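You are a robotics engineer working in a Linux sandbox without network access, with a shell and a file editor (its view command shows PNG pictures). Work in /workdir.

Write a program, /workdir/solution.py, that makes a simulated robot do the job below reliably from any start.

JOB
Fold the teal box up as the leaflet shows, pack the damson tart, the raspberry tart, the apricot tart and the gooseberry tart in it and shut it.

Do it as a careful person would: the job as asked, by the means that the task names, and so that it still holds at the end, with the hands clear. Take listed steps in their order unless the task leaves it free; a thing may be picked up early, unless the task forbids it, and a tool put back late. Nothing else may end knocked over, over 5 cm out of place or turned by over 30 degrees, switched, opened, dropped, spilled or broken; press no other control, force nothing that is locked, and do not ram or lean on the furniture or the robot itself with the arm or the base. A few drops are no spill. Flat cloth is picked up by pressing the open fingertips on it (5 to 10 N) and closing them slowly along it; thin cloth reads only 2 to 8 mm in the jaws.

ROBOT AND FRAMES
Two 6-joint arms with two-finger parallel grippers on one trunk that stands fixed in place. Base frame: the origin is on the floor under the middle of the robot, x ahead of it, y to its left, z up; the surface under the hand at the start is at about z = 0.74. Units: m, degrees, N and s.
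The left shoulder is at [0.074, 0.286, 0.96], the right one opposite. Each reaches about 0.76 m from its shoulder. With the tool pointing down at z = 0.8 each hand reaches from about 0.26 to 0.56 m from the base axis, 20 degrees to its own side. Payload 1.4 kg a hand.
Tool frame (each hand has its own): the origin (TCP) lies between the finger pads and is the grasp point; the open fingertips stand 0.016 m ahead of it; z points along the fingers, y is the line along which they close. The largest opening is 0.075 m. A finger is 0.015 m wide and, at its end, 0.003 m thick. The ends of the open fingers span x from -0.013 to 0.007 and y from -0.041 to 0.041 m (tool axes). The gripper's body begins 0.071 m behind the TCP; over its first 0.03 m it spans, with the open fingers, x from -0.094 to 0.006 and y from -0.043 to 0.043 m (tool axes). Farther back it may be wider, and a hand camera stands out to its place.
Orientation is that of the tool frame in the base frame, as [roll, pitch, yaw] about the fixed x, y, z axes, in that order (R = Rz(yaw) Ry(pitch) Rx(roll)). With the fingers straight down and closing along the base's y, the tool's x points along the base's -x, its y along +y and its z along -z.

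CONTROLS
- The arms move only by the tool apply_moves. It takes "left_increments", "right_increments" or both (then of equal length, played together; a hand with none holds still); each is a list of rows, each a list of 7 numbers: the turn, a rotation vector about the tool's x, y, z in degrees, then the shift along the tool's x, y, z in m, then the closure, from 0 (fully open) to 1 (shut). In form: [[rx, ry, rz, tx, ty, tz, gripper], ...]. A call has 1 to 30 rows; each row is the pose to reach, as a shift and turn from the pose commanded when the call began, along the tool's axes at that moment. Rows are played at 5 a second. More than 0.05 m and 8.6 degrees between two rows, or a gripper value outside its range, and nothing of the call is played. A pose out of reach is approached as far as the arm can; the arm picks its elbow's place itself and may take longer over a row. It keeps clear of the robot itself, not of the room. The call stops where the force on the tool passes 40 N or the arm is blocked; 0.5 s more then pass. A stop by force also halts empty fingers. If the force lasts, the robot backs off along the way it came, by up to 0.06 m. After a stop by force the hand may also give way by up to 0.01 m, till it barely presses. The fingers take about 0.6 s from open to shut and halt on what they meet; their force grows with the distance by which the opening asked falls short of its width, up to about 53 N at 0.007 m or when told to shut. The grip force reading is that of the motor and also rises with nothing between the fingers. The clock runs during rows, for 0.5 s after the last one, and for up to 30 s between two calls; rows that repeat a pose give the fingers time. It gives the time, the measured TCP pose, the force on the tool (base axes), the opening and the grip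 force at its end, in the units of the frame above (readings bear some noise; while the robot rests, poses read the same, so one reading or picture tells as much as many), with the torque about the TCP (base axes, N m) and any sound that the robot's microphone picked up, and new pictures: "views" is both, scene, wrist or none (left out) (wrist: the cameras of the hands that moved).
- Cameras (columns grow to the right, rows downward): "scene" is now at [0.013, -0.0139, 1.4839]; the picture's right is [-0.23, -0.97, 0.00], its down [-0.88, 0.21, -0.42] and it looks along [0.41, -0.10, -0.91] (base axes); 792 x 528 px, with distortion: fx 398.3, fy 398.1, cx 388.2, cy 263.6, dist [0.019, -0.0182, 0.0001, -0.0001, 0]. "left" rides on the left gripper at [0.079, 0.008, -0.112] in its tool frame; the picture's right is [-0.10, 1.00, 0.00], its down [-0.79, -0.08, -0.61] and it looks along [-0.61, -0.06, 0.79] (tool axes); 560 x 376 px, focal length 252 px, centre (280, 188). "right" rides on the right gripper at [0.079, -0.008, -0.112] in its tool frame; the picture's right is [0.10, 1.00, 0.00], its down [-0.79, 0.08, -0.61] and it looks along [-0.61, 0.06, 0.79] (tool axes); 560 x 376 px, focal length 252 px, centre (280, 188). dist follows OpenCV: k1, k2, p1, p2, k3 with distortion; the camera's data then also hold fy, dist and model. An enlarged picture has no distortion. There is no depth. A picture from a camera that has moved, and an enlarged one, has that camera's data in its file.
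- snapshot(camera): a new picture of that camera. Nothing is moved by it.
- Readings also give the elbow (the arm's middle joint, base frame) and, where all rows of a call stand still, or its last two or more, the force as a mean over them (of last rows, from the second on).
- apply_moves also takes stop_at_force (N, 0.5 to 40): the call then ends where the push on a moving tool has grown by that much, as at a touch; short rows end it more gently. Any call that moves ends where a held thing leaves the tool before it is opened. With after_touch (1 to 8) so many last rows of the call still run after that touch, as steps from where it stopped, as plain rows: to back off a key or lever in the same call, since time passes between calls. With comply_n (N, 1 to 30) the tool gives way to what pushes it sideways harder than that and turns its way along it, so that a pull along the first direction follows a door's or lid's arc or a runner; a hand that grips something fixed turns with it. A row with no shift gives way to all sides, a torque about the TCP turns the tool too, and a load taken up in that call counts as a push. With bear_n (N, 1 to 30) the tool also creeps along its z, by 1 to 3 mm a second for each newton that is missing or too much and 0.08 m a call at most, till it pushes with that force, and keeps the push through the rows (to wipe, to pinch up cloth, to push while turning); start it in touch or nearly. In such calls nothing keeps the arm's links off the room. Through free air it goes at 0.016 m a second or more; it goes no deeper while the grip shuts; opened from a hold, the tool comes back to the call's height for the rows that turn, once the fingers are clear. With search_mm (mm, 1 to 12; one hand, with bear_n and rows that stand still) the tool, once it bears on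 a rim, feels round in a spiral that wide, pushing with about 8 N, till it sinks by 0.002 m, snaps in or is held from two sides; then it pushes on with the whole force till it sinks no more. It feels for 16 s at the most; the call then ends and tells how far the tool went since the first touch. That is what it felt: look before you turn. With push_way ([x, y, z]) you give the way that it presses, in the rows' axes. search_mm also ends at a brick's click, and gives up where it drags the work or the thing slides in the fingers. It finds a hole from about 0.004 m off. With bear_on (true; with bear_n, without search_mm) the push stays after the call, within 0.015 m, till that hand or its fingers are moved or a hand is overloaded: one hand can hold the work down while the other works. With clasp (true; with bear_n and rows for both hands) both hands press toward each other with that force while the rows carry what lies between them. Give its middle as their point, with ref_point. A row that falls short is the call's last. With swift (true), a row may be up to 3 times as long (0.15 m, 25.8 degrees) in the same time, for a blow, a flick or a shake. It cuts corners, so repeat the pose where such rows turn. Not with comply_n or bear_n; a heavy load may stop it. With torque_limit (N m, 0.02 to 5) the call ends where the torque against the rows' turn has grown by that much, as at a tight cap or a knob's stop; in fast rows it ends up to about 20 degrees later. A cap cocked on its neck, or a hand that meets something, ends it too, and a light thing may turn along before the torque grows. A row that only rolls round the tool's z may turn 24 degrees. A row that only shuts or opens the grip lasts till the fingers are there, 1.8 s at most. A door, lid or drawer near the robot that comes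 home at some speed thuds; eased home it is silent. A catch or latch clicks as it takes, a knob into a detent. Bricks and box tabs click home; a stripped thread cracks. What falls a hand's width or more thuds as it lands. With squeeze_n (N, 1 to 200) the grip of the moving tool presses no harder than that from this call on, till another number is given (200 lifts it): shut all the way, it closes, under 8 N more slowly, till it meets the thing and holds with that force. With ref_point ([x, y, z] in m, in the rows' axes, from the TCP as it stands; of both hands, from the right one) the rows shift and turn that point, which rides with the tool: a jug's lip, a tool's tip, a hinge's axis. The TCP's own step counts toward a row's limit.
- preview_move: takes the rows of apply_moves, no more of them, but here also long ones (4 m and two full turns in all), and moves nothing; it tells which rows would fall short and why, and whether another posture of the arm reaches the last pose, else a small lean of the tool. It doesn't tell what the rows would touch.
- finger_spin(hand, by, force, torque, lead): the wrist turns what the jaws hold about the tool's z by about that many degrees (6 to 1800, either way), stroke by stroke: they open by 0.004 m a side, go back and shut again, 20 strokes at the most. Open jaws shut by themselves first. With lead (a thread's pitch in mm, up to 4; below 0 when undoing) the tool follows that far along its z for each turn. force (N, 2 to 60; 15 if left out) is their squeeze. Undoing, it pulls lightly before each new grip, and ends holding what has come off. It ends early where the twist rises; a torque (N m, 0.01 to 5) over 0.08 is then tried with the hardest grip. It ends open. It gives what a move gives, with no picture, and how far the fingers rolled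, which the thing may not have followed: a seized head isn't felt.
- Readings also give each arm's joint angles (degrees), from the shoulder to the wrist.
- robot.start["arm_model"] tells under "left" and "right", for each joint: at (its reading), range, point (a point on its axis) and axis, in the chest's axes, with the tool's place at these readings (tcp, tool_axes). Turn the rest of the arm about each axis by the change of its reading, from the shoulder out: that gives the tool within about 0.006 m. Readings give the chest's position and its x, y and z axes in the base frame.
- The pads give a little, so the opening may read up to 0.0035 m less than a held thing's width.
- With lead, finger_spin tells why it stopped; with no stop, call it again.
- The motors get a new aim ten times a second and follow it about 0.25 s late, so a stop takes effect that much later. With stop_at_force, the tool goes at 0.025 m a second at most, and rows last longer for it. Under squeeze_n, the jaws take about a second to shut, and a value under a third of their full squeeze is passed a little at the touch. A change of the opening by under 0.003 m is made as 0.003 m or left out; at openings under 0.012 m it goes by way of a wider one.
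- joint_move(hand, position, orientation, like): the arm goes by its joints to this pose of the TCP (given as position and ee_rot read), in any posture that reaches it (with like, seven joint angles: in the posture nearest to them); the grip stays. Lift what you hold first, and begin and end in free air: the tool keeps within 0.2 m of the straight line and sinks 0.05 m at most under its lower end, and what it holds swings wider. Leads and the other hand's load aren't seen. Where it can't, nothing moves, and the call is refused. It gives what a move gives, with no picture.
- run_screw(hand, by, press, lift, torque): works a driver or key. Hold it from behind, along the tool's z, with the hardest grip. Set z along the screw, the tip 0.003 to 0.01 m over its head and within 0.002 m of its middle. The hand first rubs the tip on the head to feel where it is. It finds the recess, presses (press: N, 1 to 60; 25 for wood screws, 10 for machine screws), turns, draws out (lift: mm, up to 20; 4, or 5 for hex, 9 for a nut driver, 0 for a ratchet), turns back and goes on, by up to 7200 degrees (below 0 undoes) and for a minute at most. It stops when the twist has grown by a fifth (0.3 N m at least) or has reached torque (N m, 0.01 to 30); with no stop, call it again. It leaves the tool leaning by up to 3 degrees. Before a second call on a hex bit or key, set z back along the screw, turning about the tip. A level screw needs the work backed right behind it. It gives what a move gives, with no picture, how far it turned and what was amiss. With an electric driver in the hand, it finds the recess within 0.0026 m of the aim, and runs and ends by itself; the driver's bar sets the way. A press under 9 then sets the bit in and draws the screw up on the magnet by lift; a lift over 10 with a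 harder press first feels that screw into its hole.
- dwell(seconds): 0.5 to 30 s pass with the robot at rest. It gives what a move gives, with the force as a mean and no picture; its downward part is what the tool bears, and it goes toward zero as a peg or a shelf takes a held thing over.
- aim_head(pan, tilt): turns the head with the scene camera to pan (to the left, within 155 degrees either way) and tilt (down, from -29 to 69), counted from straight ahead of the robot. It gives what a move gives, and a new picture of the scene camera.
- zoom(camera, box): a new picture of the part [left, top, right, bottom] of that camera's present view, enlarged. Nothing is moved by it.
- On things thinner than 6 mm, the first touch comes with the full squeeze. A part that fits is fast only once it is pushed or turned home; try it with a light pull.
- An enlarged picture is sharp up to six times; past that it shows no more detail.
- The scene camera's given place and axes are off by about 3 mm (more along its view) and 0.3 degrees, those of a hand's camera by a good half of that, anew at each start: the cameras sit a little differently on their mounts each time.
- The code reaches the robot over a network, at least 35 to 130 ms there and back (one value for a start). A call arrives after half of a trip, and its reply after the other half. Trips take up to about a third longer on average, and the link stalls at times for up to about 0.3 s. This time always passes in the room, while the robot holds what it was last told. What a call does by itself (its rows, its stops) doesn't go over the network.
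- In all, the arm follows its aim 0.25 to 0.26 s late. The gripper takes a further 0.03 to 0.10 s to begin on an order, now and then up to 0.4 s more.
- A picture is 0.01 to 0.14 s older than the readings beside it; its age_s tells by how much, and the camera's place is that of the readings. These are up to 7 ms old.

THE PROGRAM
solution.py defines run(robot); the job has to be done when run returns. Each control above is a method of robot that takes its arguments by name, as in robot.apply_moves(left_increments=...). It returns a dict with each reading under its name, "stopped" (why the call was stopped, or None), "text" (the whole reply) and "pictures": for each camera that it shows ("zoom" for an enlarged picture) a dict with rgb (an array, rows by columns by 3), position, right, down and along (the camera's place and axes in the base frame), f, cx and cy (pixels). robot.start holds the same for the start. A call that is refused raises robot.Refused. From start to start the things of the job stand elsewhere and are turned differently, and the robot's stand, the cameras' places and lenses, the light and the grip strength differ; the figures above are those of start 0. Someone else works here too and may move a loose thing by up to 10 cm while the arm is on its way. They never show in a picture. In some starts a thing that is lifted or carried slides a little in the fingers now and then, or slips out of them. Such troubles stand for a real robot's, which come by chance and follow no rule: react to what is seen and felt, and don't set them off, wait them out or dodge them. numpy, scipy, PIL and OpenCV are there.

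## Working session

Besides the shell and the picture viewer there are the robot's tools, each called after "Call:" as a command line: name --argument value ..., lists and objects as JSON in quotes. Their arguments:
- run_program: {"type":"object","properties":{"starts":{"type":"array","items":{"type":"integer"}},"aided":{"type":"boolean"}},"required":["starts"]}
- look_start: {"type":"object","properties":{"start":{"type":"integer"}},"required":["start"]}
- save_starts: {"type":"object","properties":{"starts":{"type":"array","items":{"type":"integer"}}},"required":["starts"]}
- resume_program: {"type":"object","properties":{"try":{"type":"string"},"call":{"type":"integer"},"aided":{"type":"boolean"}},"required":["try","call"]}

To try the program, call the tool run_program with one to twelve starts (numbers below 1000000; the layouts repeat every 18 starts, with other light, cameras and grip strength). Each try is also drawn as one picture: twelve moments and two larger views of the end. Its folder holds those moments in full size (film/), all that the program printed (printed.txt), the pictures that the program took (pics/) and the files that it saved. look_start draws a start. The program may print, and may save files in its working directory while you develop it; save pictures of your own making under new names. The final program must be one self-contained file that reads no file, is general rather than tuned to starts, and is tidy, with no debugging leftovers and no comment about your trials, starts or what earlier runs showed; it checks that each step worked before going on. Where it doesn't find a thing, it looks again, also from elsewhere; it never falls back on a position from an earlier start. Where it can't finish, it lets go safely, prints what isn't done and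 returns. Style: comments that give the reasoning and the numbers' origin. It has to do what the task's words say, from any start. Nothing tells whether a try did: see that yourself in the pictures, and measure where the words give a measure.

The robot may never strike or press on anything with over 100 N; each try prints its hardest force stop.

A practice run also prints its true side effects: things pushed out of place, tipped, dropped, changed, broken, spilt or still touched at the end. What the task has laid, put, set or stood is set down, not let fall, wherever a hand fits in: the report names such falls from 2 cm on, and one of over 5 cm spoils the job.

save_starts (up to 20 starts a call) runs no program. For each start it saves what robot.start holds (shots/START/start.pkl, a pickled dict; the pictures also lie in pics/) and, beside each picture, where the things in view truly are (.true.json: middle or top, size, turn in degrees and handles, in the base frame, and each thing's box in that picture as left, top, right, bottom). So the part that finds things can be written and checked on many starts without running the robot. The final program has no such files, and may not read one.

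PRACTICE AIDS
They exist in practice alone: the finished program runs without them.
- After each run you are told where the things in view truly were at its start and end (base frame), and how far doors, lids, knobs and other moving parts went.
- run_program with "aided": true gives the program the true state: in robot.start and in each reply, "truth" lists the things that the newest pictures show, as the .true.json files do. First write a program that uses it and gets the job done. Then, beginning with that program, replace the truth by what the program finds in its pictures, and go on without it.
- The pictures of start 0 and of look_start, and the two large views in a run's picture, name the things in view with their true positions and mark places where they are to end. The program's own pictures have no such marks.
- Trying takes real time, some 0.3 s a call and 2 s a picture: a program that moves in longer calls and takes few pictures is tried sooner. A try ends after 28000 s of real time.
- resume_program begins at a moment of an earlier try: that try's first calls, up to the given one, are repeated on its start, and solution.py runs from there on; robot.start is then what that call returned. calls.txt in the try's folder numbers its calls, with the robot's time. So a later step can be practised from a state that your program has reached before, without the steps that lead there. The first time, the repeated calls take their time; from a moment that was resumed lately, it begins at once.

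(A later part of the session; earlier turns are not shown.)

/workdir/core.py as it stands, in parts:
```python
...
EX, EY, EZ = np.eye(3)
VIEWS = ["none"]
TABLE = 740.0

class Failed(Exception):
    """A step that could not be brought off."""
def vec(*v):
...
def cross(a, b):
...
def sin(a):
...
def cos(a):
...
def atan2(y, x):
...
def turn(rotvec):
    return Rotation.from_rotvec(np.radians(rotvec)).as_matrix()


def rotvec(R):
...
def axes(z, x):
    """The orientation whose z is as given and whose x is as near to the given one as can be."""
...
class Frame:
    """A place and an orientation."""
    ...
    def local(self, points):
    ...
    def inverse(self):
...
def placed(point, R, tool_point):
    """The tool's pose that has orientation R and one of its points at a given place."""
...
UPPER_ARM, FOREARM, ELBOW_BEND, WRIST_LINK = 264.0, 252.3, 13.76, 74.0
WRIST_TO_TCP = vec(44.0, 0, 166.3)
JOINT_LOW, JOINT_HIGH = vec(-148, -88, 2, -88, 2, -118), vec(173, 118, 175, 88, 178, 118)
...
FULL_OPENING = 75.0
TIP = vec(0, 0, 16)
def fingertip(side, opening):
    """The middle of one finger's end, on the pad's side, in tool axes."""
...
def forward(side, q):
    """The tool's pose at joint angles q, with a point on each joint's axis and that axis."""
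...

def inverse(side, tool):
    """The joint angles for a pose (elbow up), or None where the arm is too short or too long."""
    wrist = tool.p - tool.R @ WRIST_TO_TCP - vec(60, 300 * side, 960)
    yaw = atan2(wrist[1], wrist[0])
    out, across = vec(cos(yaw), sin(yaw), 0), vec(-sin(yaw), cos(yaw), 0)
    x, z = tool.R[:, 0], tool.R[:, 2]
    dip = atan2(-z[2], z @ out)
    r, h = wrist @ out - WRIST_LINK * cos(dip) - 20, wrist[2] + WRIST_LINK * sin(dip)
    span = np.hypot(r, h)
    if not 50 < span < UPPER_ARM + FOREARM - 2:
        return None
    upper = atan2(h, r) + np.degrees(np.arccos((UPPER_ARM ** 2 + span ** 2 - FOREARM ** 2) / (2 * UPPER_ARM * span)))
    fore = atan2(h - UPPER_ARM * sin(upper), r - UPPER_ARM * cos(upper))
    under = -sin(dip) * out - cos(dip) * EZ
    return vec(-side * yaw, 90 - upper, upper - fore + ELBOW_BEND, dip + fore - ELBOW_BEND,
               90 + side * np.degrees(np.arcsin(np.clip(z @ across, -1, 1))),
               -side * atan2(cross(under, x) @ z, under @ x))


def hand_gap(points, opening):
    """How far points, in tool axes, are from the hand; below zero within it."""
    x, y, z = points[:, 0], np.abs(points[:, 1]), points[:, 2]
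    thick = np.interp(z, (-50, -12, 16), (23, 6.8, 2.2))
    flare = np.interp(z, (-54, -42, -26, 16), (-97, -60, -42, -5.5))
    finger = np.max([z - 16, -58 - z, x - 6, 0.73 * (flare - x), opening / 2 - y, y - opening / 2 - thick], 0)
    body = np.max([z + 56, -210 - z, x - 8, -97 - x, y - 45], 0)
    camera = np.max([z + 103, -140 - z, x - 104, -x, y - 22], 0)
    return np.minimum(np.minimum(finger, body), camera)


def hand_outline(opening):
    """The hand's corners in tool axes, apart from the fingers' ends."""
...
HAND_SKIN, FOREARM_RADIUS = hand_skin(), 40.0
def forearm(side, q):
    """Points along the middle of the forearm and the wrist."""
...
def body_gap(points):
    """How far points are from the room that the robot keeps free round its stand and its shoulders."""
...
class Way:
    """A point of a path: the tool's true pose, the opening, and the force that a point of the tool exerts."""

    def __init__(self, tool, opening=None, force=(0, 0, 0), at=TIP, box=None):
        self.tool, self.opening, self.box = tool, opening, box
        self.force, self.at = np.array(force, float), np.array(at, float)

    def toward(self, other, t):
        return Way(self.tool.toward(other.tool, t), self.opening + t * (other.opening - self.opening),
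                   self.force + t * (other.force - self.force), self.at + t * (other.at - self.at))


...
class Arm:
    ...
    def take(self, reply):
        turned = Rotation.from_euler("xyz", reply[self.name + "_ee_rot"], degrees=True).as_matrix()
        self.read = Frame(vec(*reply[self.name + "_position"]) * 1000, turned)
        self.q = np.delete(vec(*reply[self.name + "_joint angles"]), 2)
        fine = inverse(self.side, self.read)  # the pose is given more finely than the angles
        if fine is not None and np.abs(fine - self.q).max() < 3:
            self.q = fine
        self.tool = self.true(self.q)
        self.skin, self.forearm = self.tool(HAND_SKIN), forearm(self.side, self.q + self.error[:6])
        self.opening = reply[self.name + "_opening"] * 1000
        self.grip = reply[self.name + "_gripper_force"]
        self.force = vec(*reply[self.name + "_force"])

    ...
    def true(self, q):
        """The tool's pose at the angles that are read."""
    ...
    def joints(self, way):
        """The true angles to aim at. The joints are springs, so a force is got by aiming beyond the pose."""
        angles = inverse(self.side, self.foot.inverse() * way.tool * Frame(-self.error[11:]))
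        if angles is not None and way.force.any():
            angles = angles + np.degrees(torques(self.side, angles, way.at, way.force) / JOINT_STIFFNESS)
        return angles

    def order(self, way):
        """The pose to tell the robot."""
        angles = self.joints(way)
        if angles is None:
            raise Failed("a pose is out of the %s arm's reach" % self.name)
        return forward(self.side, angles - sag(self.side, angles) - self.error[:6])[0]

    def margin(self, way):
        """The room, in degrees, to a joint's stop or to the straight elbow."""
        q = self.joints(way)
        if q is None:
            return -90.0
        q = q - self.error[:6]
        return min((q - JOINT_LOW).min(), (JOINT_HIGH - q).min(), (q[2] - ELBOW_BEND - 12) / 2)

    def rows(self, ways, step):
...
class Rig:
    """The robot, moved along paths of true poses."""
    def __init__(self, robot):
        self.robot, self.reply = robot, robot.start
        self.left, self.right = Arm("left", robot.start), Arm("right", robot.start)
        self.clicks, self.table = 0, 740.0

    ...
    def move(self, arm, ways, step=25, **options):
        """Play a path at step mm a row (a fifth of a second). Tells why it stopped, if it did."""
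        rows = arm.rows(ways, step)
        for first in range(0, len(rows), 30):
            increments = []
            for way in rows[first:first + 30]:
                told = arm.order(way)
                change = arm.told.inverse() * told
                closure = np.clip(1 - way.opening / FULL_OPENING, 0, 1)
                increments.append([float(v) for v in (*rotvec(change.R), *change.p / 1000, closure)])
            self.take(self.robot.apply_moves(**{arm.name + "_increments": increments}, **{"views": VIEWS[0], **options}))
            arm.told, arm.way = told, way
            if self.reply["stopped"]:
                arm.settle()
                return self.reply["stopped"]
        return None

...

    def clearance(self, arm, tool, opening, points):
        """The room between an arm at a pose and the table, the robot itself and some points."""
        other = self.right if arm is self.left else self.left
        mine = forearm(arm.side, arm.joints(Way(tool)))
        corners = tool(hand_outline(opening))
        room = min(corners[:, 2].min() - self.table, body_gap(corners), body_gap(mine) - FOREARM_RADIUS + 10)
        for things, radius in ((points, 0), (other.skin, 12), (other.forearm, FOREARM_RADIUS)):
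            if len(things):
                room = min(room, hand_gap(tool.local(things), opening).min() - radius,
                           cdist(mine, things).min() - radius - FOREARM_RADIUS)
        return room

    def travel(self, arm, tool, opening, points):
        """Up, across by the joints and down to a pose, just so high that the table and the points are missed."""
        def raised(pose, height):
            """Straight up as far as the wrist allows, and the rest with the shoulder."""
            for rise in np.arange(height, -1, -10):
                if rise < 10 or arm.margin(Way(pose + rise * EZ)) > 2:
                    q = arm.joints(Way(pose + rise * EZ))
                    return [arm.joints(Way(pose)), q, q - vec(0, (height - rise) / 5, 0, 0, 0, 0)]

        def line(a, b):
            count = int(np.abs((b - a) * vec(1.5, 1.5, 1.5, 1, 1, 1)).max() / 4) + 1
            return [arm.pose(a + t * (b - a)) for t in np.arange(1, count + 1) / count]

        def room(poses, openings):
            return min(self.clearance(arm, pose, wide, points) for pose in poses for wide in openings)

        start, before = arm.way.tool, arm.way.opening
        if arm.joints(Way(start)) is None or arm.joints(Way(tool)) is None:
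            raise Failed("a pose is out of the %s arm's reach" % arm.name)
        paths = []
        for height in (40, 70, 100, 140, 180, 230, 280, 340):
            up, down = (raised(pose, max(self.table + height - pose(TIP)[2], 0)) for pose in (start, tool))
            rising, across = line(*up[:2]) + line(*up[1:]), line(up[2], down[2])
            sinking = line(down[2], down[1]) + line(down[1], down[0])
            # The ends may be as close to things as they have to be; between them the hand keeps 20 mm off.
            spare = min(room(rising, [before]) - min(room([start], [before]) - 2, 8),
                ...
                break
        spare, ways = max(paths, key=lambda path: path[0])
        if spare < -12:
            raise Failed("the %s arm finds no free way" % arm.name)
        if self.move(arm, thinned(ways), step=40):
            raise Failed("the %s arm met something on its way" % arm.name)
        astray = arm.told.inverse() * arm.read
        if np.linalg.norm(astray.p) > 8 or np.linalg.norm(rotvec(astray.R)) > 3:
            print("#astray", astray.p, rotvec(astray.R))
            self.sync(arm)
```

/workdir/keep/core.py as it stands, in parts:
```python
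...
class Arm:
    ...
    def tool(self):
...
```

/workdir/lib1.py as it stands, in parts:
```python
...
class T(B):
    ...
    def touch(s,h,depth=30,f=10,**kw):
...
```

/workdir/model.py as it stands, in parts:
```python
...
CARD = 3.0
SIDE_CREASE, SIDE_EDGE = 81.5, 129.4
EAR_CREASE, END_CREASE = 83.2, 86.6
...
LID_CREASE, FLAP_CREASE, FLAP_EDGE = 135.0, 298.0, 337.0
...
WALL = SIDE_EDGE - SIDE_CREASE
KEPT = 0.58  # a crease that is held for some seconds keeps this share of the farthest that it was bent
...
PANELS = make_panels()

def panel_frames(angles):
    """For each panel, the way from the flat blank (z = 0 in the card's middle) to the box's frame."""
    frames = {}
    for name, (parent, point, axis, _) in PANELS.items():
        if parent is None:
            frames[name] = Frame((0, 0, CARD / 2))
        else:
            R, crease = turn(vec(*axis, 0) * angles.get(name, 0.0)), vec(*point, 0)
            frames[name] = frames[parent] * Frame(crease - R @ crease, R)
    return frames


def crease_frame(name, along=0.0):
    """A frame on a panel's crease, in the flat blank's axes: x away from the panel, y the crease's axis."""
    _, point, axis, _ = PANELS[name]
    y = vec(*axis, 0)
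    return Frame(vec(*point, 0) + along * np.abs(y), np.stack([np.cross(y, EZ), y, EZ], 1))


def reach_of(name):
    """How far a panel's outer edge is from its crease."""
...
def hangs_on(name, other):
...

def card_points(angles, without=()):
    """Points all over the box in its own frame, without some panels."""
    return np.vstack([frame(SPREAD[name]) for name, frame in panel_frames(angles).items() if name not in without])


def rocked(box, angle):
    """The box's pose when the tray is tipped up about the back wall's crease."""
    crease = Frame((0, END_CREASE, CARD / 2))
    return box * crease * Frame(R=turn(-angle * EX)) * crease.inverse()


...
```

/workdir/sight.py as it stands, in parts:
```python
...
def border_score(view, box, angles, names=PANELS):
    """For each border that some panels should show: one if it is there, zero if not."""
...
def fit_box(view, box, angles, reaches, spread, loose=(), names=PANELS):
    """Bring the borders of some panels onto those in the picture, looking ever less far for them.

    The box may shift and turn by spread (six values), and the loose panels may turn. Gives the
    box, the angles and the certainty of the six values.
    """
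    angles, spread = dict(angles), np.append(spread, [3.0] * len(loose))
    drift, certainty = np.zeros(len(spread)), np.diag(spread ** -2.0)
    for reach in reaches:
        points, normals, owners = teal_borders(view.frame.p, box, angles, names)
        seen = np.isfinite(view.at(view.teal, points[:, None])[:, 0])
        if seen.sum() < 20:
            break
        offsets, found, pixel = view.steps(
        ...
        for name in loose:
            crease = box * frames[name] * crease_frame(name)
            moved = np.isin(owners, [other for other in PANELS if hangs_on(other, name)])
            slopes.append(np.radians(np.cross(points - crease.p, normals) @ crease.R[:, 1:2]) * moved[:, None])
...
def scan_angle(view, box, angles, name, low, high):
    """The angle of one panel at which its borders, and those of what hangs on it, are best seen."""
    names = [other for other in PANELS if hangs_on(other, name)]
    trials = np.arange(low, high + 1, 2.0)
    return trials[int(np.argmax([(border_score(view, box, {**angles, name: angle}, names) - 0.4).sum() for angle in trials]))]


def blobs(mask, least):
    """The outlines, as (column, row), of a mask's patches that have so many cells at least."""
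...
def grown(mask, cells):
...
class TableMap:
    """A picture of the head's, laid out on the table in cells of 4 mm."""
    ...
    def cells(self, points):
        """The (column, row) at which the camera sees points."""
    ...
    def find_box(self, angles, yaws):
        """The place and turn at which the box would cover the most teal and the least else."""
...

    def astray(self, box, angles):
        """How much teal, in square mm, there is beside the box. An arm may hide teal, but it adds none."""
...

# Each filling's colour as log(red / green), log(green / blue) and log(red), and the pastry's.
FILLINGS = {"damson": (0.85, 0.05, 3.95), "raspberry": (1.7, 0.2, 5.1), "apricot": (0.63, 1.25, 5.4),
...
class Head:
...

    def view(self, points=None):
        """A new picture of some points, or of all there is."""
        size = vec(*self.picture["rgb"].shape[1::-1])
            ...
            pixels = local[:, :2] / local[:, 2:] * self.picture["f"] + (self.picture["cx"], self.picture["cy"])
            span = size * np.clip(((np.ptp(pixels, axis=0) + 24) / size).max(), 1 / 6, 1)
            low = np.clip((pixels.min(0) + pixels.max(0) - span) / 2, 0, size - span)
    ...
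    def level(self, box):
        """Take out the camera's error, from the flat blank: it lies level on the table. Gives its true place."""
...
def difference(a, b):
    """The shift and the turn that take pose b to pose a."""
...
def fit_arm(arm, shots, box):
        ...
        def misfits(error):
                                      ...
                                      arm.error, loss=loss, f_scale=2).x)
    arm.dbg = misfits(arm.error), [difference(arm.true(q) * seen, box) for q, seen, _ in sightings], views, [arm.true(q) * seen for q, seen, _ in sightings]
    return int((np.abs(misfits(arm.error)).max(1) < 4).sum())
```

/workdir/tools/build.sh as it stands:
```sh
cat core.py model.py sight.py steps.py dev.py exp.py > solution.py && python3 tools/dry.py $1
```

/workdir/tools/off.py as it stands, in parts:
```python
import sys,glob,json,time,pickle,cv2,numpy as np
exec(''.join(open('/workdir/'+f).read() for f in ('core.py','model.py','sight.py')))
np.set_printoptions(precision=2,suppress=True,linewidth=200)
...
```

```bash
cd /workdir && python3 - <<'EOF'
s=open('core.py').read()
s=s.replace('VIEWS = ["none"]\n','')
s=s.replace("    return Rotation.from_rotvec(np.radians(rotvec)).as_matrix()","    return cv2.Rodrigues(np.radians(np.asarray(rotvec, float)))[0]")
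a=s.index("def inverse(side, tool):"); b=s.index("def hand_gap(")
s=s[:a]+'''def inverse(side, tool):
    """The joint angles (elbow up) for a pose or a stack of poses; nan where the arm is too short or too long."""
    wrist = tool.p - tool.R @ WRIST_TO_TCP - vec(60, 300 * side, 960)
    yaw = atan2(wrist[..., 1], wrist[..., 0])

    def out(v):
        return cos(yaw) * v[..., 0] + sin(yaw) * v[..., 1]

    x, y, z = (tool.R[..., i] for i in range(3))
    dip = atan2(-z[..., 2], out(z))
    r, h = out(wrist) - WRIST_LINK * cos(dip) - 20, wrist[..., 2] + WRIST_LINK * sin(dip)
    span = np.hypot(r, h)
    span = np.where((span > 50) & (span < UPPER_ARM + FOREARM - 2), span, np.nan)
    upper = atan2(h, r) + np.degrees(np.arccos((UPPER_ARM ** 2 + span ** 2 - FOREARM ** 2) / (2 * UPPER_ARM * span)))
    fore = atan2(h - UPPER_ARM * sin(upper), r - UPPER_ARM * cos(upper))
    aside = np.degrees(np.arcsin(np.clip(cos(yaw) * z[..., 1] - sin(yaw) * z[..., 0], -1, 1)))
    roll = atan2(sin(dip) * out(y) + cos(dip) * y[..., 2], -sin(dip) * out(x) - cos(dip) * x[..., 2])
    return np.stack([-side * yaw, 90 - upper, upper - fore + ELBOW_BEND, dip + fore - ELBOW_BEND,
                     90 + side * aside, -side * roll], -1)


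'''+s[b:]
s=s.replace('''    def __init__(self, tool, opening=None, force=(0, 0, 0), at=TIP, box=None):
        self.tool, self.opening, self.box = tool, opening, box
        self.force, self.at = np.array(force, float), np.array(at, float)
''','''    def __init__(self, tool, opening=None, force=(0, 0, 0), at=TIP, box=Frame()):
        self.tool, self.opening, self.box = tool, opening, box
        self.force, self.at = np.array(force, float), np.array(at, float)

    def on(self, box):
        """From the box's frame to the robot's."""
        return Way(box * self.tool, self.opening, box.R @ self.force, self.at, box * self.box)
''')
s=s.replace('''    """A point of a path: the tool's true pose, the opening, and the force that a point of the tool exerts."""''','''    """A point of a path: the tool's true pose, the opening, the force that a point of the tool exerts, and
    where the box has been taken by then."""''')
s=s.replace("if fine is not None and np.abs(fine - self.q).max() < 3:","if np.abs(fine - self.q).max() < 3:")
s=s.replace('''        self.skin, self.forearm = self.tool(HAND_SKIN), forearm(self.side, self.q + self.error[:6])
''','''        self.bulk = self.tool(HAND_SKIN), forearm(self.side, self.q + self.error[:6])
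''')
s=s.replace('''        angles = inverse(self.side, self.foot.inverse() * way.tool * Frame(-self.error[11:]))
        if angles is not None and way.force.any():''','''        angles = inverse(self.side, self.foot.inverse() * (way.tool + way.tool.R @ -self.error[11:]))
        if way.force.any():''')
s=s.replace('''        if angles is None:
            raise Failed("a pose is out''','''        if np.isnan(angles).any():
            raise Failed("a pose is out''')
s=s.replace('''        q = self.joints(way)
        if q is None:
            return -90.0
        q = q - self.error[:6]
        return min((q - JOINT_LOW).min(), (JOINT_HIGH - q).min(), (q[2] - ELBOW_BEND - 12) / 2)
''','''        q = self.joints(way) - self.error[:6]
        room = np.minimum(np.minimum(q - JOINT_LOW, JOINT_HIGH - q).min(-1), (q[..., 2] - ELBOW_BEND - 12) / 2)
        return np.where(np.isnan(room), -90.0, room)
''')
s=s.replace('self.clicks, self.table = 0, 740.0','self.clicks = 0').replace('self.table','TABLE')
s=s.replace('**{"views": VIEWS[0], **options}','views="none", **options')
a=s.index("    def clearance("); b=s.index("    def travel(")
s=s[:a]+'''    def clearance(self, arm, tool, opening, points, other=None):
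        """The room between an arm at a pose and the table, the robot itself, some points and the other arm's bulk."""
        skin, limb = other or (self.right if arm is self.left else self.left).bulk
        mine = forearm(arm.side, arm.joints(Way(tool)))
        corners = tool(hand_outline(opening))
        room = min(corners[:, 2].min() - TABLE, body_gap(corners), body_gap(mine) - FOREARM_RADIUS + 10)
        for things, radius in ((points, 0), (skin, 12), (limb, FOREARM_RADIUS)):
            if len(things):
                room = min(room, hand_gap(tool.local(things), opening).min() - radius,
                           cdist(mine, things).min() - radius - FOREARM_RADIUS)
        return room

'''+s[b:]
s=s.replace("if arm.joints(Way(start)) is None or arm.joints(Way(tool)) is None:","if np.isnan(arm.joints(Way(start)) + arm.joints(Way(tool))).any():")
s=s.replace('''            print("#astray", astray.p, rotvec(astray.R))
''','')
open('core.py','w').write(s)

s=open('model.py').read()
a=s.index("def panel_frames("); b=s.index("def crease_frame(")
s=s[:a]+'''def panel_frame(name, angles):
    """The way from the flat blank (z = 0 in the card's middle) to the box's frame, for one panel."""
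    parent, point, axis, _ = PANELS[name]
    if parent is None:
        return Frame((0, 0, CARD / 2))
    R, crease = turn(vec(*axis, 0) * angles.get(name, 0.0)), vec(*point, 0)
    return panel_frame(parent, angles) * Frame(crease - R @ crease, R)


def panel_frames(angles):
    return {name: panel_frame(name, angles) for name in PANELS}


'''+s[b:]
s=s.replace('''def card_points(''','''def family(name):
    """A panel and all that hangs on it."""
    return [other for other in PANELS if hangs_on(other, name)]


def card_points(''')
s=s.replace('''def rocked(box, angle):
    """The box's pose when the tray is tipped up about the back wall's crease."""
    crease = Frame((0, END_CREASE, CARD / 2))
    return box * crease * Frame(R=turn(-angle * EX)) * crease.inverse()
''','''def rocked(angle, about=END_CREASE):
    """The box's pose, in its own frame, with the front tipped up: about the back wall's crease, or a line beyond."""
    pivot = Frame((0, about, CARD / 2))
    return pivot * Frame(R=turn(-angle * EX)) * pivot.inverse()
''')
open('model.py','w').write(s)

s=open('sight.py').read()
s=s.replace("moved = np.isin(owners, [other for other in PANELS if hangs_on(other, name)])","moved = np.isin(owners, family(name))")
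s=s.replace('''    names = [other for other in PANELS if hangs_on(other, name)]
    trials = np.arange(low, high + 1, 2.0)
    return trials[int(np.argmax([(border_score(view, box, {**angles, name: angle}, names) - 0.4).sum() for angle in trials]))]
''','''    return max(np.arange(low, high + 1, 2.0),
               key=lambda angle: (border_score(view, box, {**angles, name: angle}, family(name)) - 0.4).sum())
''')
a=s.index("    def astray("); b=s.index("# Each filling's colour")
s=s[:a]+'''    def astray(self, box, angles, signs):
        """How much teal, in square mm, there is beside the box and the signs. An arm may hide teal, but it adds none."""
        known = self.cover(box, angles)
        for outline in signs:
            cv2.fillPoly(known, [np.int32(self.cells(outline))], 1)
        return ((self.teal > 0.8) & grown(self.cover(box, angles), 30) & ~grown(known, 1)).sum() * self.CELL ** 2

    def survey(self, box, angles):
        """The table's near and far corner, and the outlines of the dark boards and of the white signs on it."""
        cover, x = self.cover(box, angles) > 0, self.points[..., 0]
        red, green, blue = self.colour.transpose(2, 0, 1)
        beside = grown(cover, 12) & ~grown(cover, 4)
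        # Light and colour cast are told by the wood beside the box. The wall beyond arm's reach is much like it.
        warmth, light = (red - blue) / np.median((red - blue)[beside]), green - np.median(green[beside])
        wood = (warmth > 0.5) & (warmth < 1.7) & (light > -0.55) & (x < 740)
        labels = cv2.connectedComponents(np.uint8(~grown(~(wood | grown(cover, 2)), 2)))[1]
        top = self.points[labels == np.bincount(labels[cover]).argmax()]
        near, far = np.percentile(top, 0.2, 0) - 8, np.percentile(top, 99.8, 0) + 8
        free = (self.points[..., 1] > near[1] + 12) & (self.points[..., 1] < far[1] - 12) & ~grown(cover, 3)
        # The robot is grey, and with its arms parked it shows only at the table's near edge.
        dark = free & (x > near[0] + 12) & (light < -0.7) & (warmth > 1)
        white = free & (x > 400) & (x < 860) & (warmth < 0.42) & (light > -0.1)
        boards, signs = ([self.points[tuple(cv2.convexHull(outline)[:, 0].T[::-1])] for outline in blobs(mask, 600)]
                         for mask in (dark, white))
        return near, far, boards, signs


def sight_box(view, box, angles, unsure):
    """The box near where it was, with the angles of some panels unsure within (low, high). Gives a score as well."""
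    level_only = vec(30, 30, 0.01, 0.001, 0.001, 10)
    box = TableMap(view).find_box(angles, box.yaw + np.arange(-32, 33, 4))
    sure = [name for name in PANELS if not any(hangs_on(name, other) for other in unsure)]
    box, angles, _ = fit_box(view, box, angles, (10, 6, 4, 2), level_only, names=sure)
    for name, span in unsure.items():
        angles[name] = scan_angle(view, box, angles, name, *span)
    # A bent crease goes on creeping for a while, and the panels push one another.
    loose = [name for name in PANELS if name in unsure or (name not in ("top", "inner") and angles.get(name, 0) > 5)]
    box, angles, _ = fit_box(view, box, angles, (3, 2, 1.5), level_only, loose)
    scores = border_score(view, box, angles)
    return scores.sum() / max(len(scores), 50), box, angles


'''+s[b:]
s=s.replace('''    def view(self, points=None):
        """A new picture of some points, or of all there is."""''','''    def view(self, points=None, margin=15):
        """A new picture of some points and so many mm round them, or of all there is."""''')
s=s.replace('''            span = size * np.clip(((np.ptp(pixels, axis=0) + 24) / size).max(), 1 / 6, 1)''','''            border = 2 * margin * self.picture["f"] / local[:, 2].min()
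            span = size * np.clip(((np.ptp(pixels, axis=0) + border) / size).max(), 1 / 6, 1)''')
s=s.replace('''    arm.dbg = misfits(arm.error), [difference(arm.true(q) * seen, box) for q, seen, _ in sightings], views, [arm.true(q) * seen for q, seen, _ in sightings]
    return int((np.abs(misfits(arm.error)).max(1) < 4).sum())''','''    return int((np.abs(misfits(arm.error)).max(1) < 4.5).sum())''')
open('sight.py','w').write(s)
EOF
cat > paths.py <<'EOF'


# ---------------------------------------------------------------- paths of the hands, in the box's frame

FRONT_PANELS = ("front", "top", "inner", "fearL", "fearR")
DOWN = axes(-EZ, -EX)


class Paths:
    """The paths by which a hand could do one thing, each as (cost, ways), and the panels that it has to touch."""

    def __init__(self, hands, paths, angles, touched):
        self.hands, self.card = hands, card_points(angles, touched)
        # The hand keeps the same room to the box wherever that lies.
        rooms = [min(hand_gap(way.tool.local(way.box(self.card)), way.opening).min() for way in ways) for _, ways in paths]
        kept = [index for index, room in enumerate(rooms) if room > 0]
        self.costs, self.rooms = vec(*(paths[index][0] for index in kept)), vec(*(rooms[index] for index in kept))
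        self.ways = [paths[index][1] for index in kept]
        self.stack = Frame([[way.tool.p for way in ways] for ways in self.ways],
                           np.array([[way.tool.R for way in ways] for ways in self.ways]))

    def best(self, rig, box, things, least, other=None):
        """(merit, arm, ways) for the path that best keeps off the joints' stops and all else, if one has the least room."""
        best = None
        for arm in [getattr(rig, hand) for hand in self.hands if self.ways]:
            rooms = np.minimum(np.minimum(arm.margin(Way(box * self.stack)).min(1), self.rooms + least), 8)
            for index in np.argsort(self.costs - rooms):
                room, ways = rooms[index], []
                for way in self.ways[index]:
                    if room < least or (best and room - self.costs[index] <= best[0]):
                        break
                    way = way.on(box)
                    room = min(room, arm.margin(way), rig.clearance(arm, way.tool, way.opening, things, other),
                               cdist(forearm(arm.side, arm.joints(Way(way.tool))), way.box(self.card)).min() - FOREARM_RADIUS)
                    ways.append(way)
                else:
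                    if room >= least and not (best and room - self.costs[index] <= best[0]):
                        best = room - self.costs[index], arm, ways
        return best


def hold(point, heading, flip, pitch=0.0):
    """A grip on the faces of the card, in the flat blank's axes: where the fingers end and which way they point.

    With pitch the hand leans toward its camera's side, in the card's plane.
    """
    z = vec(cos(heading), sin(heading), 0)
    return placed((*point, 0), axes(z, flip * cross(EZ, z)) @ turn(-pitch * EY), TIP)


def leaning(lean, pitch, flip=1):
    """The fingers close along the box's y; the hand leans to the front by lean, and to its camera's side by pitch."""
    return turn(lean * EX) @ axes(-EZ, -flip * EX) @ turn(-pitch * EY)


def backed_off(way, distance, opening):
    return Way(way.tool + -distance * way.tool.R[:, 2], opening, box=way.box)


def places_on(name):
    """Where along its crease a panel may be taken, each with its cost."""
    middle, span = {"side": (0, 60), "wing": (228, 30), "flap": (0, 40)}[name[:4]]
    return (0, middle), (1, middle - span), (1, middle + span)


def pinching(name, angles):
    """Raise a panel that lies on the table, far enough for a finger to get under it.

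    One finger presses on the card inside the crease, the other squeezes the panel's edge, and the hand
    rolls about the first. The forces stay within the hand, so neither the light blank nor the soft arm
    has to take them. The edge creeps off the fingertip within seconds, so it is one quick stroke.
    """
    inset, first, end = 13.0, -3.0, 43.0  # rolled back at first, so that the outer finger reaches the table
    press = 28.0  # at a friction of 0.6 the inner finger then bears the squeeze
    length, parent = reach_of(name), PANELS[name][0]

    def chord(angle):
        """From the inner fingertip to the lower corner of the edge: how far out and how far up."""
        return inset + length * cos(angle) + CARD / 2 * sin(angle), length * sin(angle) - CARD / 2 * (1 + cos(angle))

    out, up = chord(max(angles[name], 0))
    on_pad = max(up * cos(first) - out * sin(first), 0)
    stroke = []
    for out, up in map(chord, np.linspace(max(angles[name], 0), end, 9)):
        width = np.sqrt(out ** 2 + up ** 2 - on_pad ** 2)
        stroke.append((atan2(up, out) - atan2(on_pad, width), width))
    (_, width), (last, narrow) = stroke[0], stroke[-1]
    wide = min(width + 12, FULL_OPENING)

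    def path(along, finger):
        crease = panel_frame(parent, angles) * crease_frame(name, along)

        def way(roll, width, opening, press=0.0, lift=0.0):
            at = fingertip(finger, width)
            R = turn(roll * EY) @ axes(-EZ, finger * EY)
            return Way(crease * placed((inset, 0, CARD / 2 + lift), R, at), opening, -press * EZ, at)

        return [way(first, wide, wide, lift=12), way(first, wide, wide, lift=-1),
                way(first, wide, wide, press), way(first, width, width - 2, press),
                *[way(roll, w, w, press) for roll, w in stroke[1:]],
                way(last, narrow + 14, narrow + 14, 8), way(last, narrow + 14, narrow + 14, lift=-1),
                way(last / 2, narrow + 14, narrow + 14, lift=45)]

    return Paths(("left", "right"), [(cost, path(along, finger)) for cost, along in places_on(name) for finger in (1, -1)],
                 angles, family(name) + [parent])


def edge_grips(name, angles):
    """Grips (cost, hold, angle) over a panel's outer edge. The panel comes to that angle as the fingers close."""
    start, length, grips = angles[name], reach_of(name), []
    aloft = PANELS[name][0] == "lid"
    choice = (0, 10, 20) if name == "flap" else (25, 40, 55, 62, 70, 80) if aloft else (55, 62, 70, 80)
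    for angle in sorted({max(start, angle) for angle in choice}):
        if angle - start > 56:  # with a friction of 0.6 the fingers would squeeze the panel out
            continue
        depth = 20 if aloft else min(25, (length * sin(start) - 3) / sin(angle))
        for cost, along in places_on(name):
            crease = crease_frame(name, along)
            grips += [(cost + (angle - start) / 12 + abs(pitch) / 12,
                       hold(crease((depth - length, 0, 0))[:2], crease.yaw, flip, pitch), angle)
                      for flip in (1, -1) for pitch in ((-35, -20, 0, 20, 35) if aloft else (0, 25))]
    return grips


def ear_grips(name, angles):
    """Grips on an ear from above. The fingers widen to one side, and have to stay clear of the side wall."""
    across, along, grips = (1 if name[-1] == "R" else -1), (1 if name[0] == "b" else -1), []
    for flip in (1, -1):
        outward = hold((0, 0), 90 + 90 * across, flip).R[1, 0] * along < 0
        point = (across * (SIDE_EDGE - 24), along * (EAR_CREASE + (28 if outward else 42)))
        grips += [((not outward) + pitch / 8, hold(point, 90 + 90 * across, flip, pitch), angles[name])
                  for pitch in ((0, 15) if outward else (0,))]
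    return grips


def bending(name, angles, hands=("left", "right"), press=5.0):
    """Take a panel by its faces and turn it about its crease, while the table keeps the rest from turning.

    It springs back by four tenths, so it goes as far as its neighbours allow. A lid that stands up is laid on
    the table meanwhile, by rocking the box.
    """
    start, end = angles[name], {"side": 134, "fear": 150, "bear": 150, "wing": 148, "flap": 148}[name[:4]]
    rest, crease = max(start, KEPT * end), crease_frame(name)
    rock = angles["back"] + angles["lid"] if PANELS[name][0] == "lid" else 0

    def panel(angle):
        return panel_frame(name, {**angles, name: angle})

    def path(grip, angle):
        def way(angle, rock=0.0, press=0.0, opening=0.0):
            return Way(rocked(rock) * panel(angle) * grip, opening, -press * EZ, box=rocked(rock))

        # The panel lies aslant between the open fingers, its edge on the outer pad.
        edge = crease((-reach_of(name), crease.local(grip(TIP))[1], 0))
        depth = min(np.linalg.norm(edge - grip(TIP)), 30)
        opening = depth * abs(np.tan(np.radians(angle - start))) + 24
        shift = panel(start)(edge) - panel(angle)(edge) + panel(angle).R[:, 2] * (opening / 2 - 12)
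        around, off = Way(way(angle).tool + shift, opening), way(rest, opening=40.0)
        upright, first = max(angle, 80), 0 if rock else press / 2
        return ([backed_off(around, depth + 15, opening), around, Way(around.tool, opening - 16),
                 way(angle, 0, first), way(upright, 0, first)]
                + [way(upright, t * rock, t * press / 3) for t in (0.25, 0.5, 0.75, 1)]
                + [way(a, rock, press) for a in np.linspace(upright, end, 7)[1:]]
                + [way(a, rock) for a in np.linspace(end, rest, 5)[1:]]
                + [way(rest, t * rock) for t in (0.67, 0.33, 0) if rock]
                + [off, backed_off(off, depth + 15, 40.0)])

    grips = ear_grips(name, angles) if "ear" in name else edge_grips(name, angles)
    return Paths(hands, [(cost, path(grip, angle)) for cost, grip, angle in grips], angles, family(name))


def carrying(angles, poses):
    """Grip a wall from above and bring the box through some (pose, press): the double front wall, or else a side."""
    if angles["front"] > 80:
        touched = FRONT_PANELS
        grips = [(abs(along) / 20 + abs(pitch) / 12, placed((along, 3.3 - END_CREASE, 17), leaning(0, pitch, flip), TIP))
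                 for along in (-30, 0, 30) for flip in (1, -1) for pitch in (-30, -15, 0, 15, 30, 45)]
    else:
        touched = [name for name in ("sideL", "sideR") if angles[name] > 45]
        grips = [(abs(along) / 30 + abs(pitch) / 12,
                  panel_frame(name, angles) * hold(crease_frame(name, along)((25 - WALL, 0, 0))[:2], crease_frame(name).yaw, flip, pitch))
                 for name in touched for along in (-30, 10, 50) for flip in (1, -1) for pitch in (-20, 0, 20, 35)]

    def path(grip):
        ways = [Way(box * grip, 0, -press * EZ, box=box) for box, press in [(Frame(), 0)] + poses]
        last = ways[-1].box
        return [Way(grip + 45 * EZ, 36), Way(grip, 36), *ways, Way(last * grip, 36, box=last), Way(last * grip + 45 * EZ, 36, box=last)]

    return Paths(("left", "right"), [(cost, path(grip)) for cost, grip in grips], angles, touched)


def tipping(angles):
    """Stand the tray on the back wall and set it down again: the table does the bending, and the lid comes up."""
    top = 82
    return carrying(angles, [(rocked(a), 1 + 7 * a / top) for a in np.linspace(0, top, 13)]
                    + [(rocked(a), max(a - 35, 0) / 6) for a in np.linspace(top, 0, 13)[1:]])


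def holding(angles):
    """Grip a side wall, and tip the blank about its far end so that a finger fits under the near one."""
    tipped = rocked(6.5, FLAP_EDGE)

    def path(name, along, flip, pitch):
        grip = hold(crease_frame(name, along)((25 - WALL, 0, 0))[:2], crease_frame(name).yaw, flip, pitch)
        at, upright = panel_frame(name, angles) * grip, panel_frame(name, {name: 90}) * grip
        return [Way(at + 45 * EZ, 30), Way(at, 30), Way(upright, 0, -5 * EZ), Way(tipped * upright, 0, box=tipped)]

    # The hand leans to the back, out of the other one's way.
    return Paths(("left",), [(cost + extra, path("sideL", 60, flip, pitch)) for cost, flip, pitch in HOLDS for extra in (0,)],
                 angles, ["sideL"])


HOLDS = [(0, f, 35 if hold((0, 0), 0, f).R[1, 0] > 0 else -20) for f in (1, -1)]


def rolling(angles):
    """Lift the front wall against the ears, wipe the inner wall over them, and squeeze it to the front wall.

    The front wall has to stand upright before the inner wall meets the ears, or it drags them along.
    """
    def path(pitch):
        def way(y, z, lean, opening, push=0.0, press=0.0):
            at = fingertip(1, opening)
            return Way(placed((0, y, z), leaning(lean, pitch), at), opening, (0, push, -press), at)

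        return [way(*point) for point in (
            (-215, 40, 40, 0), (-205, 16, 40, 0), (-164, 16, 40, 0),
            (-164, 50, 40, 0, 0, -1), (-148, 70, 40, 0, 1, -1), (-120, 76, 40, 0, 2), (-90, 80, 35, 45, 3),
            (-70, 79, 35, 45, 4, 2), (-55, 69, 35, 45, 4, 4), (-46, 50, 17, 45, 3, 5), (-44, 33, 0, 45, 2, 5),
            (-50, 19, 0, 38, 1, 3), (-60, 8, 0, 28, 0, 1), (-74, 8, 0, 14), (-66, 68, 0, 40))]

    return Paths(("right",), [(pitch / 10, path(pitch)) for pitch in (0, 15, 25, 35)], angles, FRONT_PANELS + ("base", "sideL", "sideR"))


def pressing(angles, force, leans=(15, 25), hands=("right",)):
    """The shut fingertips bear on the top of the double wall."""
    def path(lean, pitch):
        corner = vec(5 * np.sign(pitch), 0, 16)
        return [Way(placed((0, 4 - END_CREASE, z), leaning(lean, pitch), corner), 0, -press * EZ, corner)
                for z, press in ((80, 0), (56, 0), (51, force))]

    return Paths(hands, [((leans[-1] - lean) / 5 + pitch / 12, path(lean, pitch)) for lean in leans for pitch in (0, 15, 30)],
                 angles, FRONT_PANELS)


def guarding(angles):
    """The fingers straddle the double wall: they keep the box from sliding, and the lid's flap slides down the inner one."""
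    def path(lean, pitch):
        at = fingertip(-1, 17)
        return [Way(placed((0, y, z), leaning(lean, pitch), at), 17, -press * EZ, at)
                for y, z, press in ((-100, 70, 0), (-92, 42, 0), (-89, 37, 3))]

    return Paths(("right",), [((lean - 30) / 5 + pitch / 12, path(lean, pitch)) for lean in (30, 35) for pitch in (0, 15, 30)],
                 angles, FRONT_PANELS)


def closing(angles):
    """A finger pushes the lid over from behind. The back wall's crease is the softer, so that wall comes up first."""
    first = angles["back"], angles["lid"]

    def path(flip, pitch):
        def way(back, lid, along, lean, up=0.0, off=0.0, press=0.0):
            at = vec(5 * np.sign(pitch) * (not up), -flip * (2.2 + up / 6), 16 - up)
            point = panel_frame("lid", {"back": back, "lid": lid})((0, LID_CREASE + along, -CARD / 2 - off))
            return Way(placed(point, leaning(-lean, pitch, flip), at), 0, -press * EZ, at)

        return [way(*first, 195, 50, 20, 10), way(*first, 166, 50, 20), way(max(55, first[0]), max(3, first[1]), 164, 50, 20),
                way(75, max(6, first[1]), 164, 45, 20), way(88, max(8, first[1]), 140, 38), way(90, 18, 130, 25), way(90, 32, 118, 12),
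                way(90, 45, 106, 5), way(90, 55, 98, 0), way(90, 65, 90, 0), way(90, 73, 85, 0), way(90, 78, 85, 0),
                way(90, 82, 85, 0, press=3), way(90, 89, 100, 0, press=3), way(90, 89, 120, 0, press=10),
                way(90, 89, 120, 0, off=4), way(90, 89, 120, 0, off=50)]

    return Paths(("left",), [(abs(pitch) / 12, path(flip, pitch)) for flip in (1, -1) for pitch in (0, 15, 30, -15)],
                 angles, family("back"))
EOF
cat > tools/scan.py <<'EOF'
import sys,time,pickle,os,numpy as np
exec(''.join(open('/workdir/'+f).read() for f in ('core.py','model.py','sight.py','paths.py')+(('steps.py',) if 'JOB' in globals() else ())))
np.set_printoptions(precision=1,suppress=True,linewidth=200)
def reply(qs):
    d={'clock':0,'stopped':None,'text':'','truth':[]}
    for h,q in qs.items():
        T=forward(1 if h=='left' else -1,np.array(q,float))[0]
        d.update({h+'_position':(T.p/1000).tolist(),h+'_ee_rot':Rotation.from_matrix(T.R).as_euler('xyz',degrees=True),h+'_opening':.075,h+'_force':[0,0,0],h+'_gripper_force':0,h+'_joint angles':np.insert(q,2,0)})
    return d
class R: start=reply({h:(-72,10,80,75,90,0) for h in('left','right')})
rig=Rig(R()); NONE=np.zeros((0,3))
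L=lambda x,y,yaw:level(x,y,740,yaw)
FLAT={n:0. for n in PANELS if n!='base'}
SIDES=dict(FLAT,sideL=79,sideR=79); EARS=dict(SIDES,fearL=80,fearR=80)
TRAY=dict(FLAT,sideL=89,sideR=89,fearL=90,fearR=90,front=90,top=82,inner=97); BEARS=dict(TRAY,bearR=85,bearL=88)
UP=dict(BEARS,wingL=17,wingR=17,back=32,lid=-2); READY=dict(UP,wingL=85,wingR=85,flap=85)
LAYOUTS=[(368,126,37),(476,154,-13),(435,58,6),(518,296,-12),(325,297,14),(426,81,-25),(347,221,-36),(488,114,-16),(388,35,-2),(341,189,35),(314,326,19),(344,268,-15),(434,338,-5),(408,82,13),(468,136,-23),(328,156,-5),(350,87,52),(463,248,17)]
def show(b): return '  .  ' if b is None else '%s%4.1f'%(b[1].name[0],b[0])
def chart(ps,yaws,xs=range(500,279,-30),ys=range(400,-1,-50)):
    print('     '+' | '.join(('yaw %d'%a).ljust(3*len(ys)) for a in yaws))
    for x in xs:
        row=[]
        for a in yaws:
            c=''
            for y in ys:
                bs=[]
                for p in ps:
                    bs.append(p.best(rig,L(x,y,a),NONE,1))
                    if bs[-1] is None: break
                c+='  .' if bs[-1] is None else '%s%2d'%('r' if bs[-1][1].name=='right' and len(ps[-1].hands)>1 else ' ',min(b[0] for b in bs))
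            row.append(c)
        print(x,' '+' | '.join(row))
EOF
cat > /tmp/s.py <<'EOF'
exec(open('/workdir/tools/scan.py').read())
t=time.time(); P={n:(pinching(n,FLAT),bending(n,dict(FLAT,**{n:17})),bending(n,dict(FLAT,**{n:30}))) for n in('sideL','sideR')}; print(time.time()-t)
for i,l in enumerate(LAYOUTS):
    print(i,l,*[n+' '+' '.join(show(p.best(rig,L(*l),NONE,0)) for p in ps) for n,ps in P.items()],sep='   ')
print(time.time()-t)
EOF
python3 /tmp/s.py
```

```text
0.5452909469604492
0   (368, 126, 37)   sideL l 8.0 l 1.8 l 4.3   sideR l 8.0 l 3.6 l 4.7
1   (476, 154, -13)   sideL l 6.3   .     .     sideR   .     .     .  
2   (435, 58, 6)   sideL l 7.0 l-4.3 l 0.1   sideR l 3.4   .   l-2.2
3   (518, 296, -12)   sideL l 3.1   .     .     sideR   .     .     .  
4   (325, 297, 14)   sideL l 2.3   .     .     sideR l 8.0 l 3.6 l 4.7
5   (426, 81, -25)   sideL l 8.0 r 2.2 r 3.2   sideR   .   r-1.8 r 1.6
6   (347, 221, -36)   sideL l 7.0   .   l 2.8   sideR l 8.0 l 3.6 l 4.7
7   (488, 114, -16)   sideL   .     .     .     sideR   .     .     .  
8   (388, 35, -2)   sideL l 8.0 r 0.5 r 2.6   sideR l 7.0   .   l-0.1
9   (341, 189, 35)   sideL l 7.0   .   l 2.8   sideR l 8.0 l 3.6 l 4.7
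10   (314, 326, 19)   sideL l-0.1   .     .     sideR l 8.0 l 3.6 l 4.7
11   (344, 268, -15)   sideL l 8.0   .   l 2.8   sideR l 8.0 l 3.6 l 4.6
12   (434, 338, -5)   sideL l 8.0   .     .     sideR l 8.0   .   l-4.6
13   (408, 82, 13)   sideL l 8.0 l 1.5 l 3.2   sideR l 7.0 l-2.3 l 1.6
14   (468, 136, -23)   sideL l 5.6   .   r-2.4   sideR   .     .     .  
15   (328, 156, -5)   sideL   .     .     .     sideR l 8.0 l 3.0 l 4.1
16   (350, 87, 52)   sideL l 8.0 l 2.6 l 3.7   sideR l 8.0 l 4.8 l 5.9
17   (463, 248, 17)   sideL l 8.0   .     .     sideR l 8.0   .   l-6.1
1.6918084621429443
```

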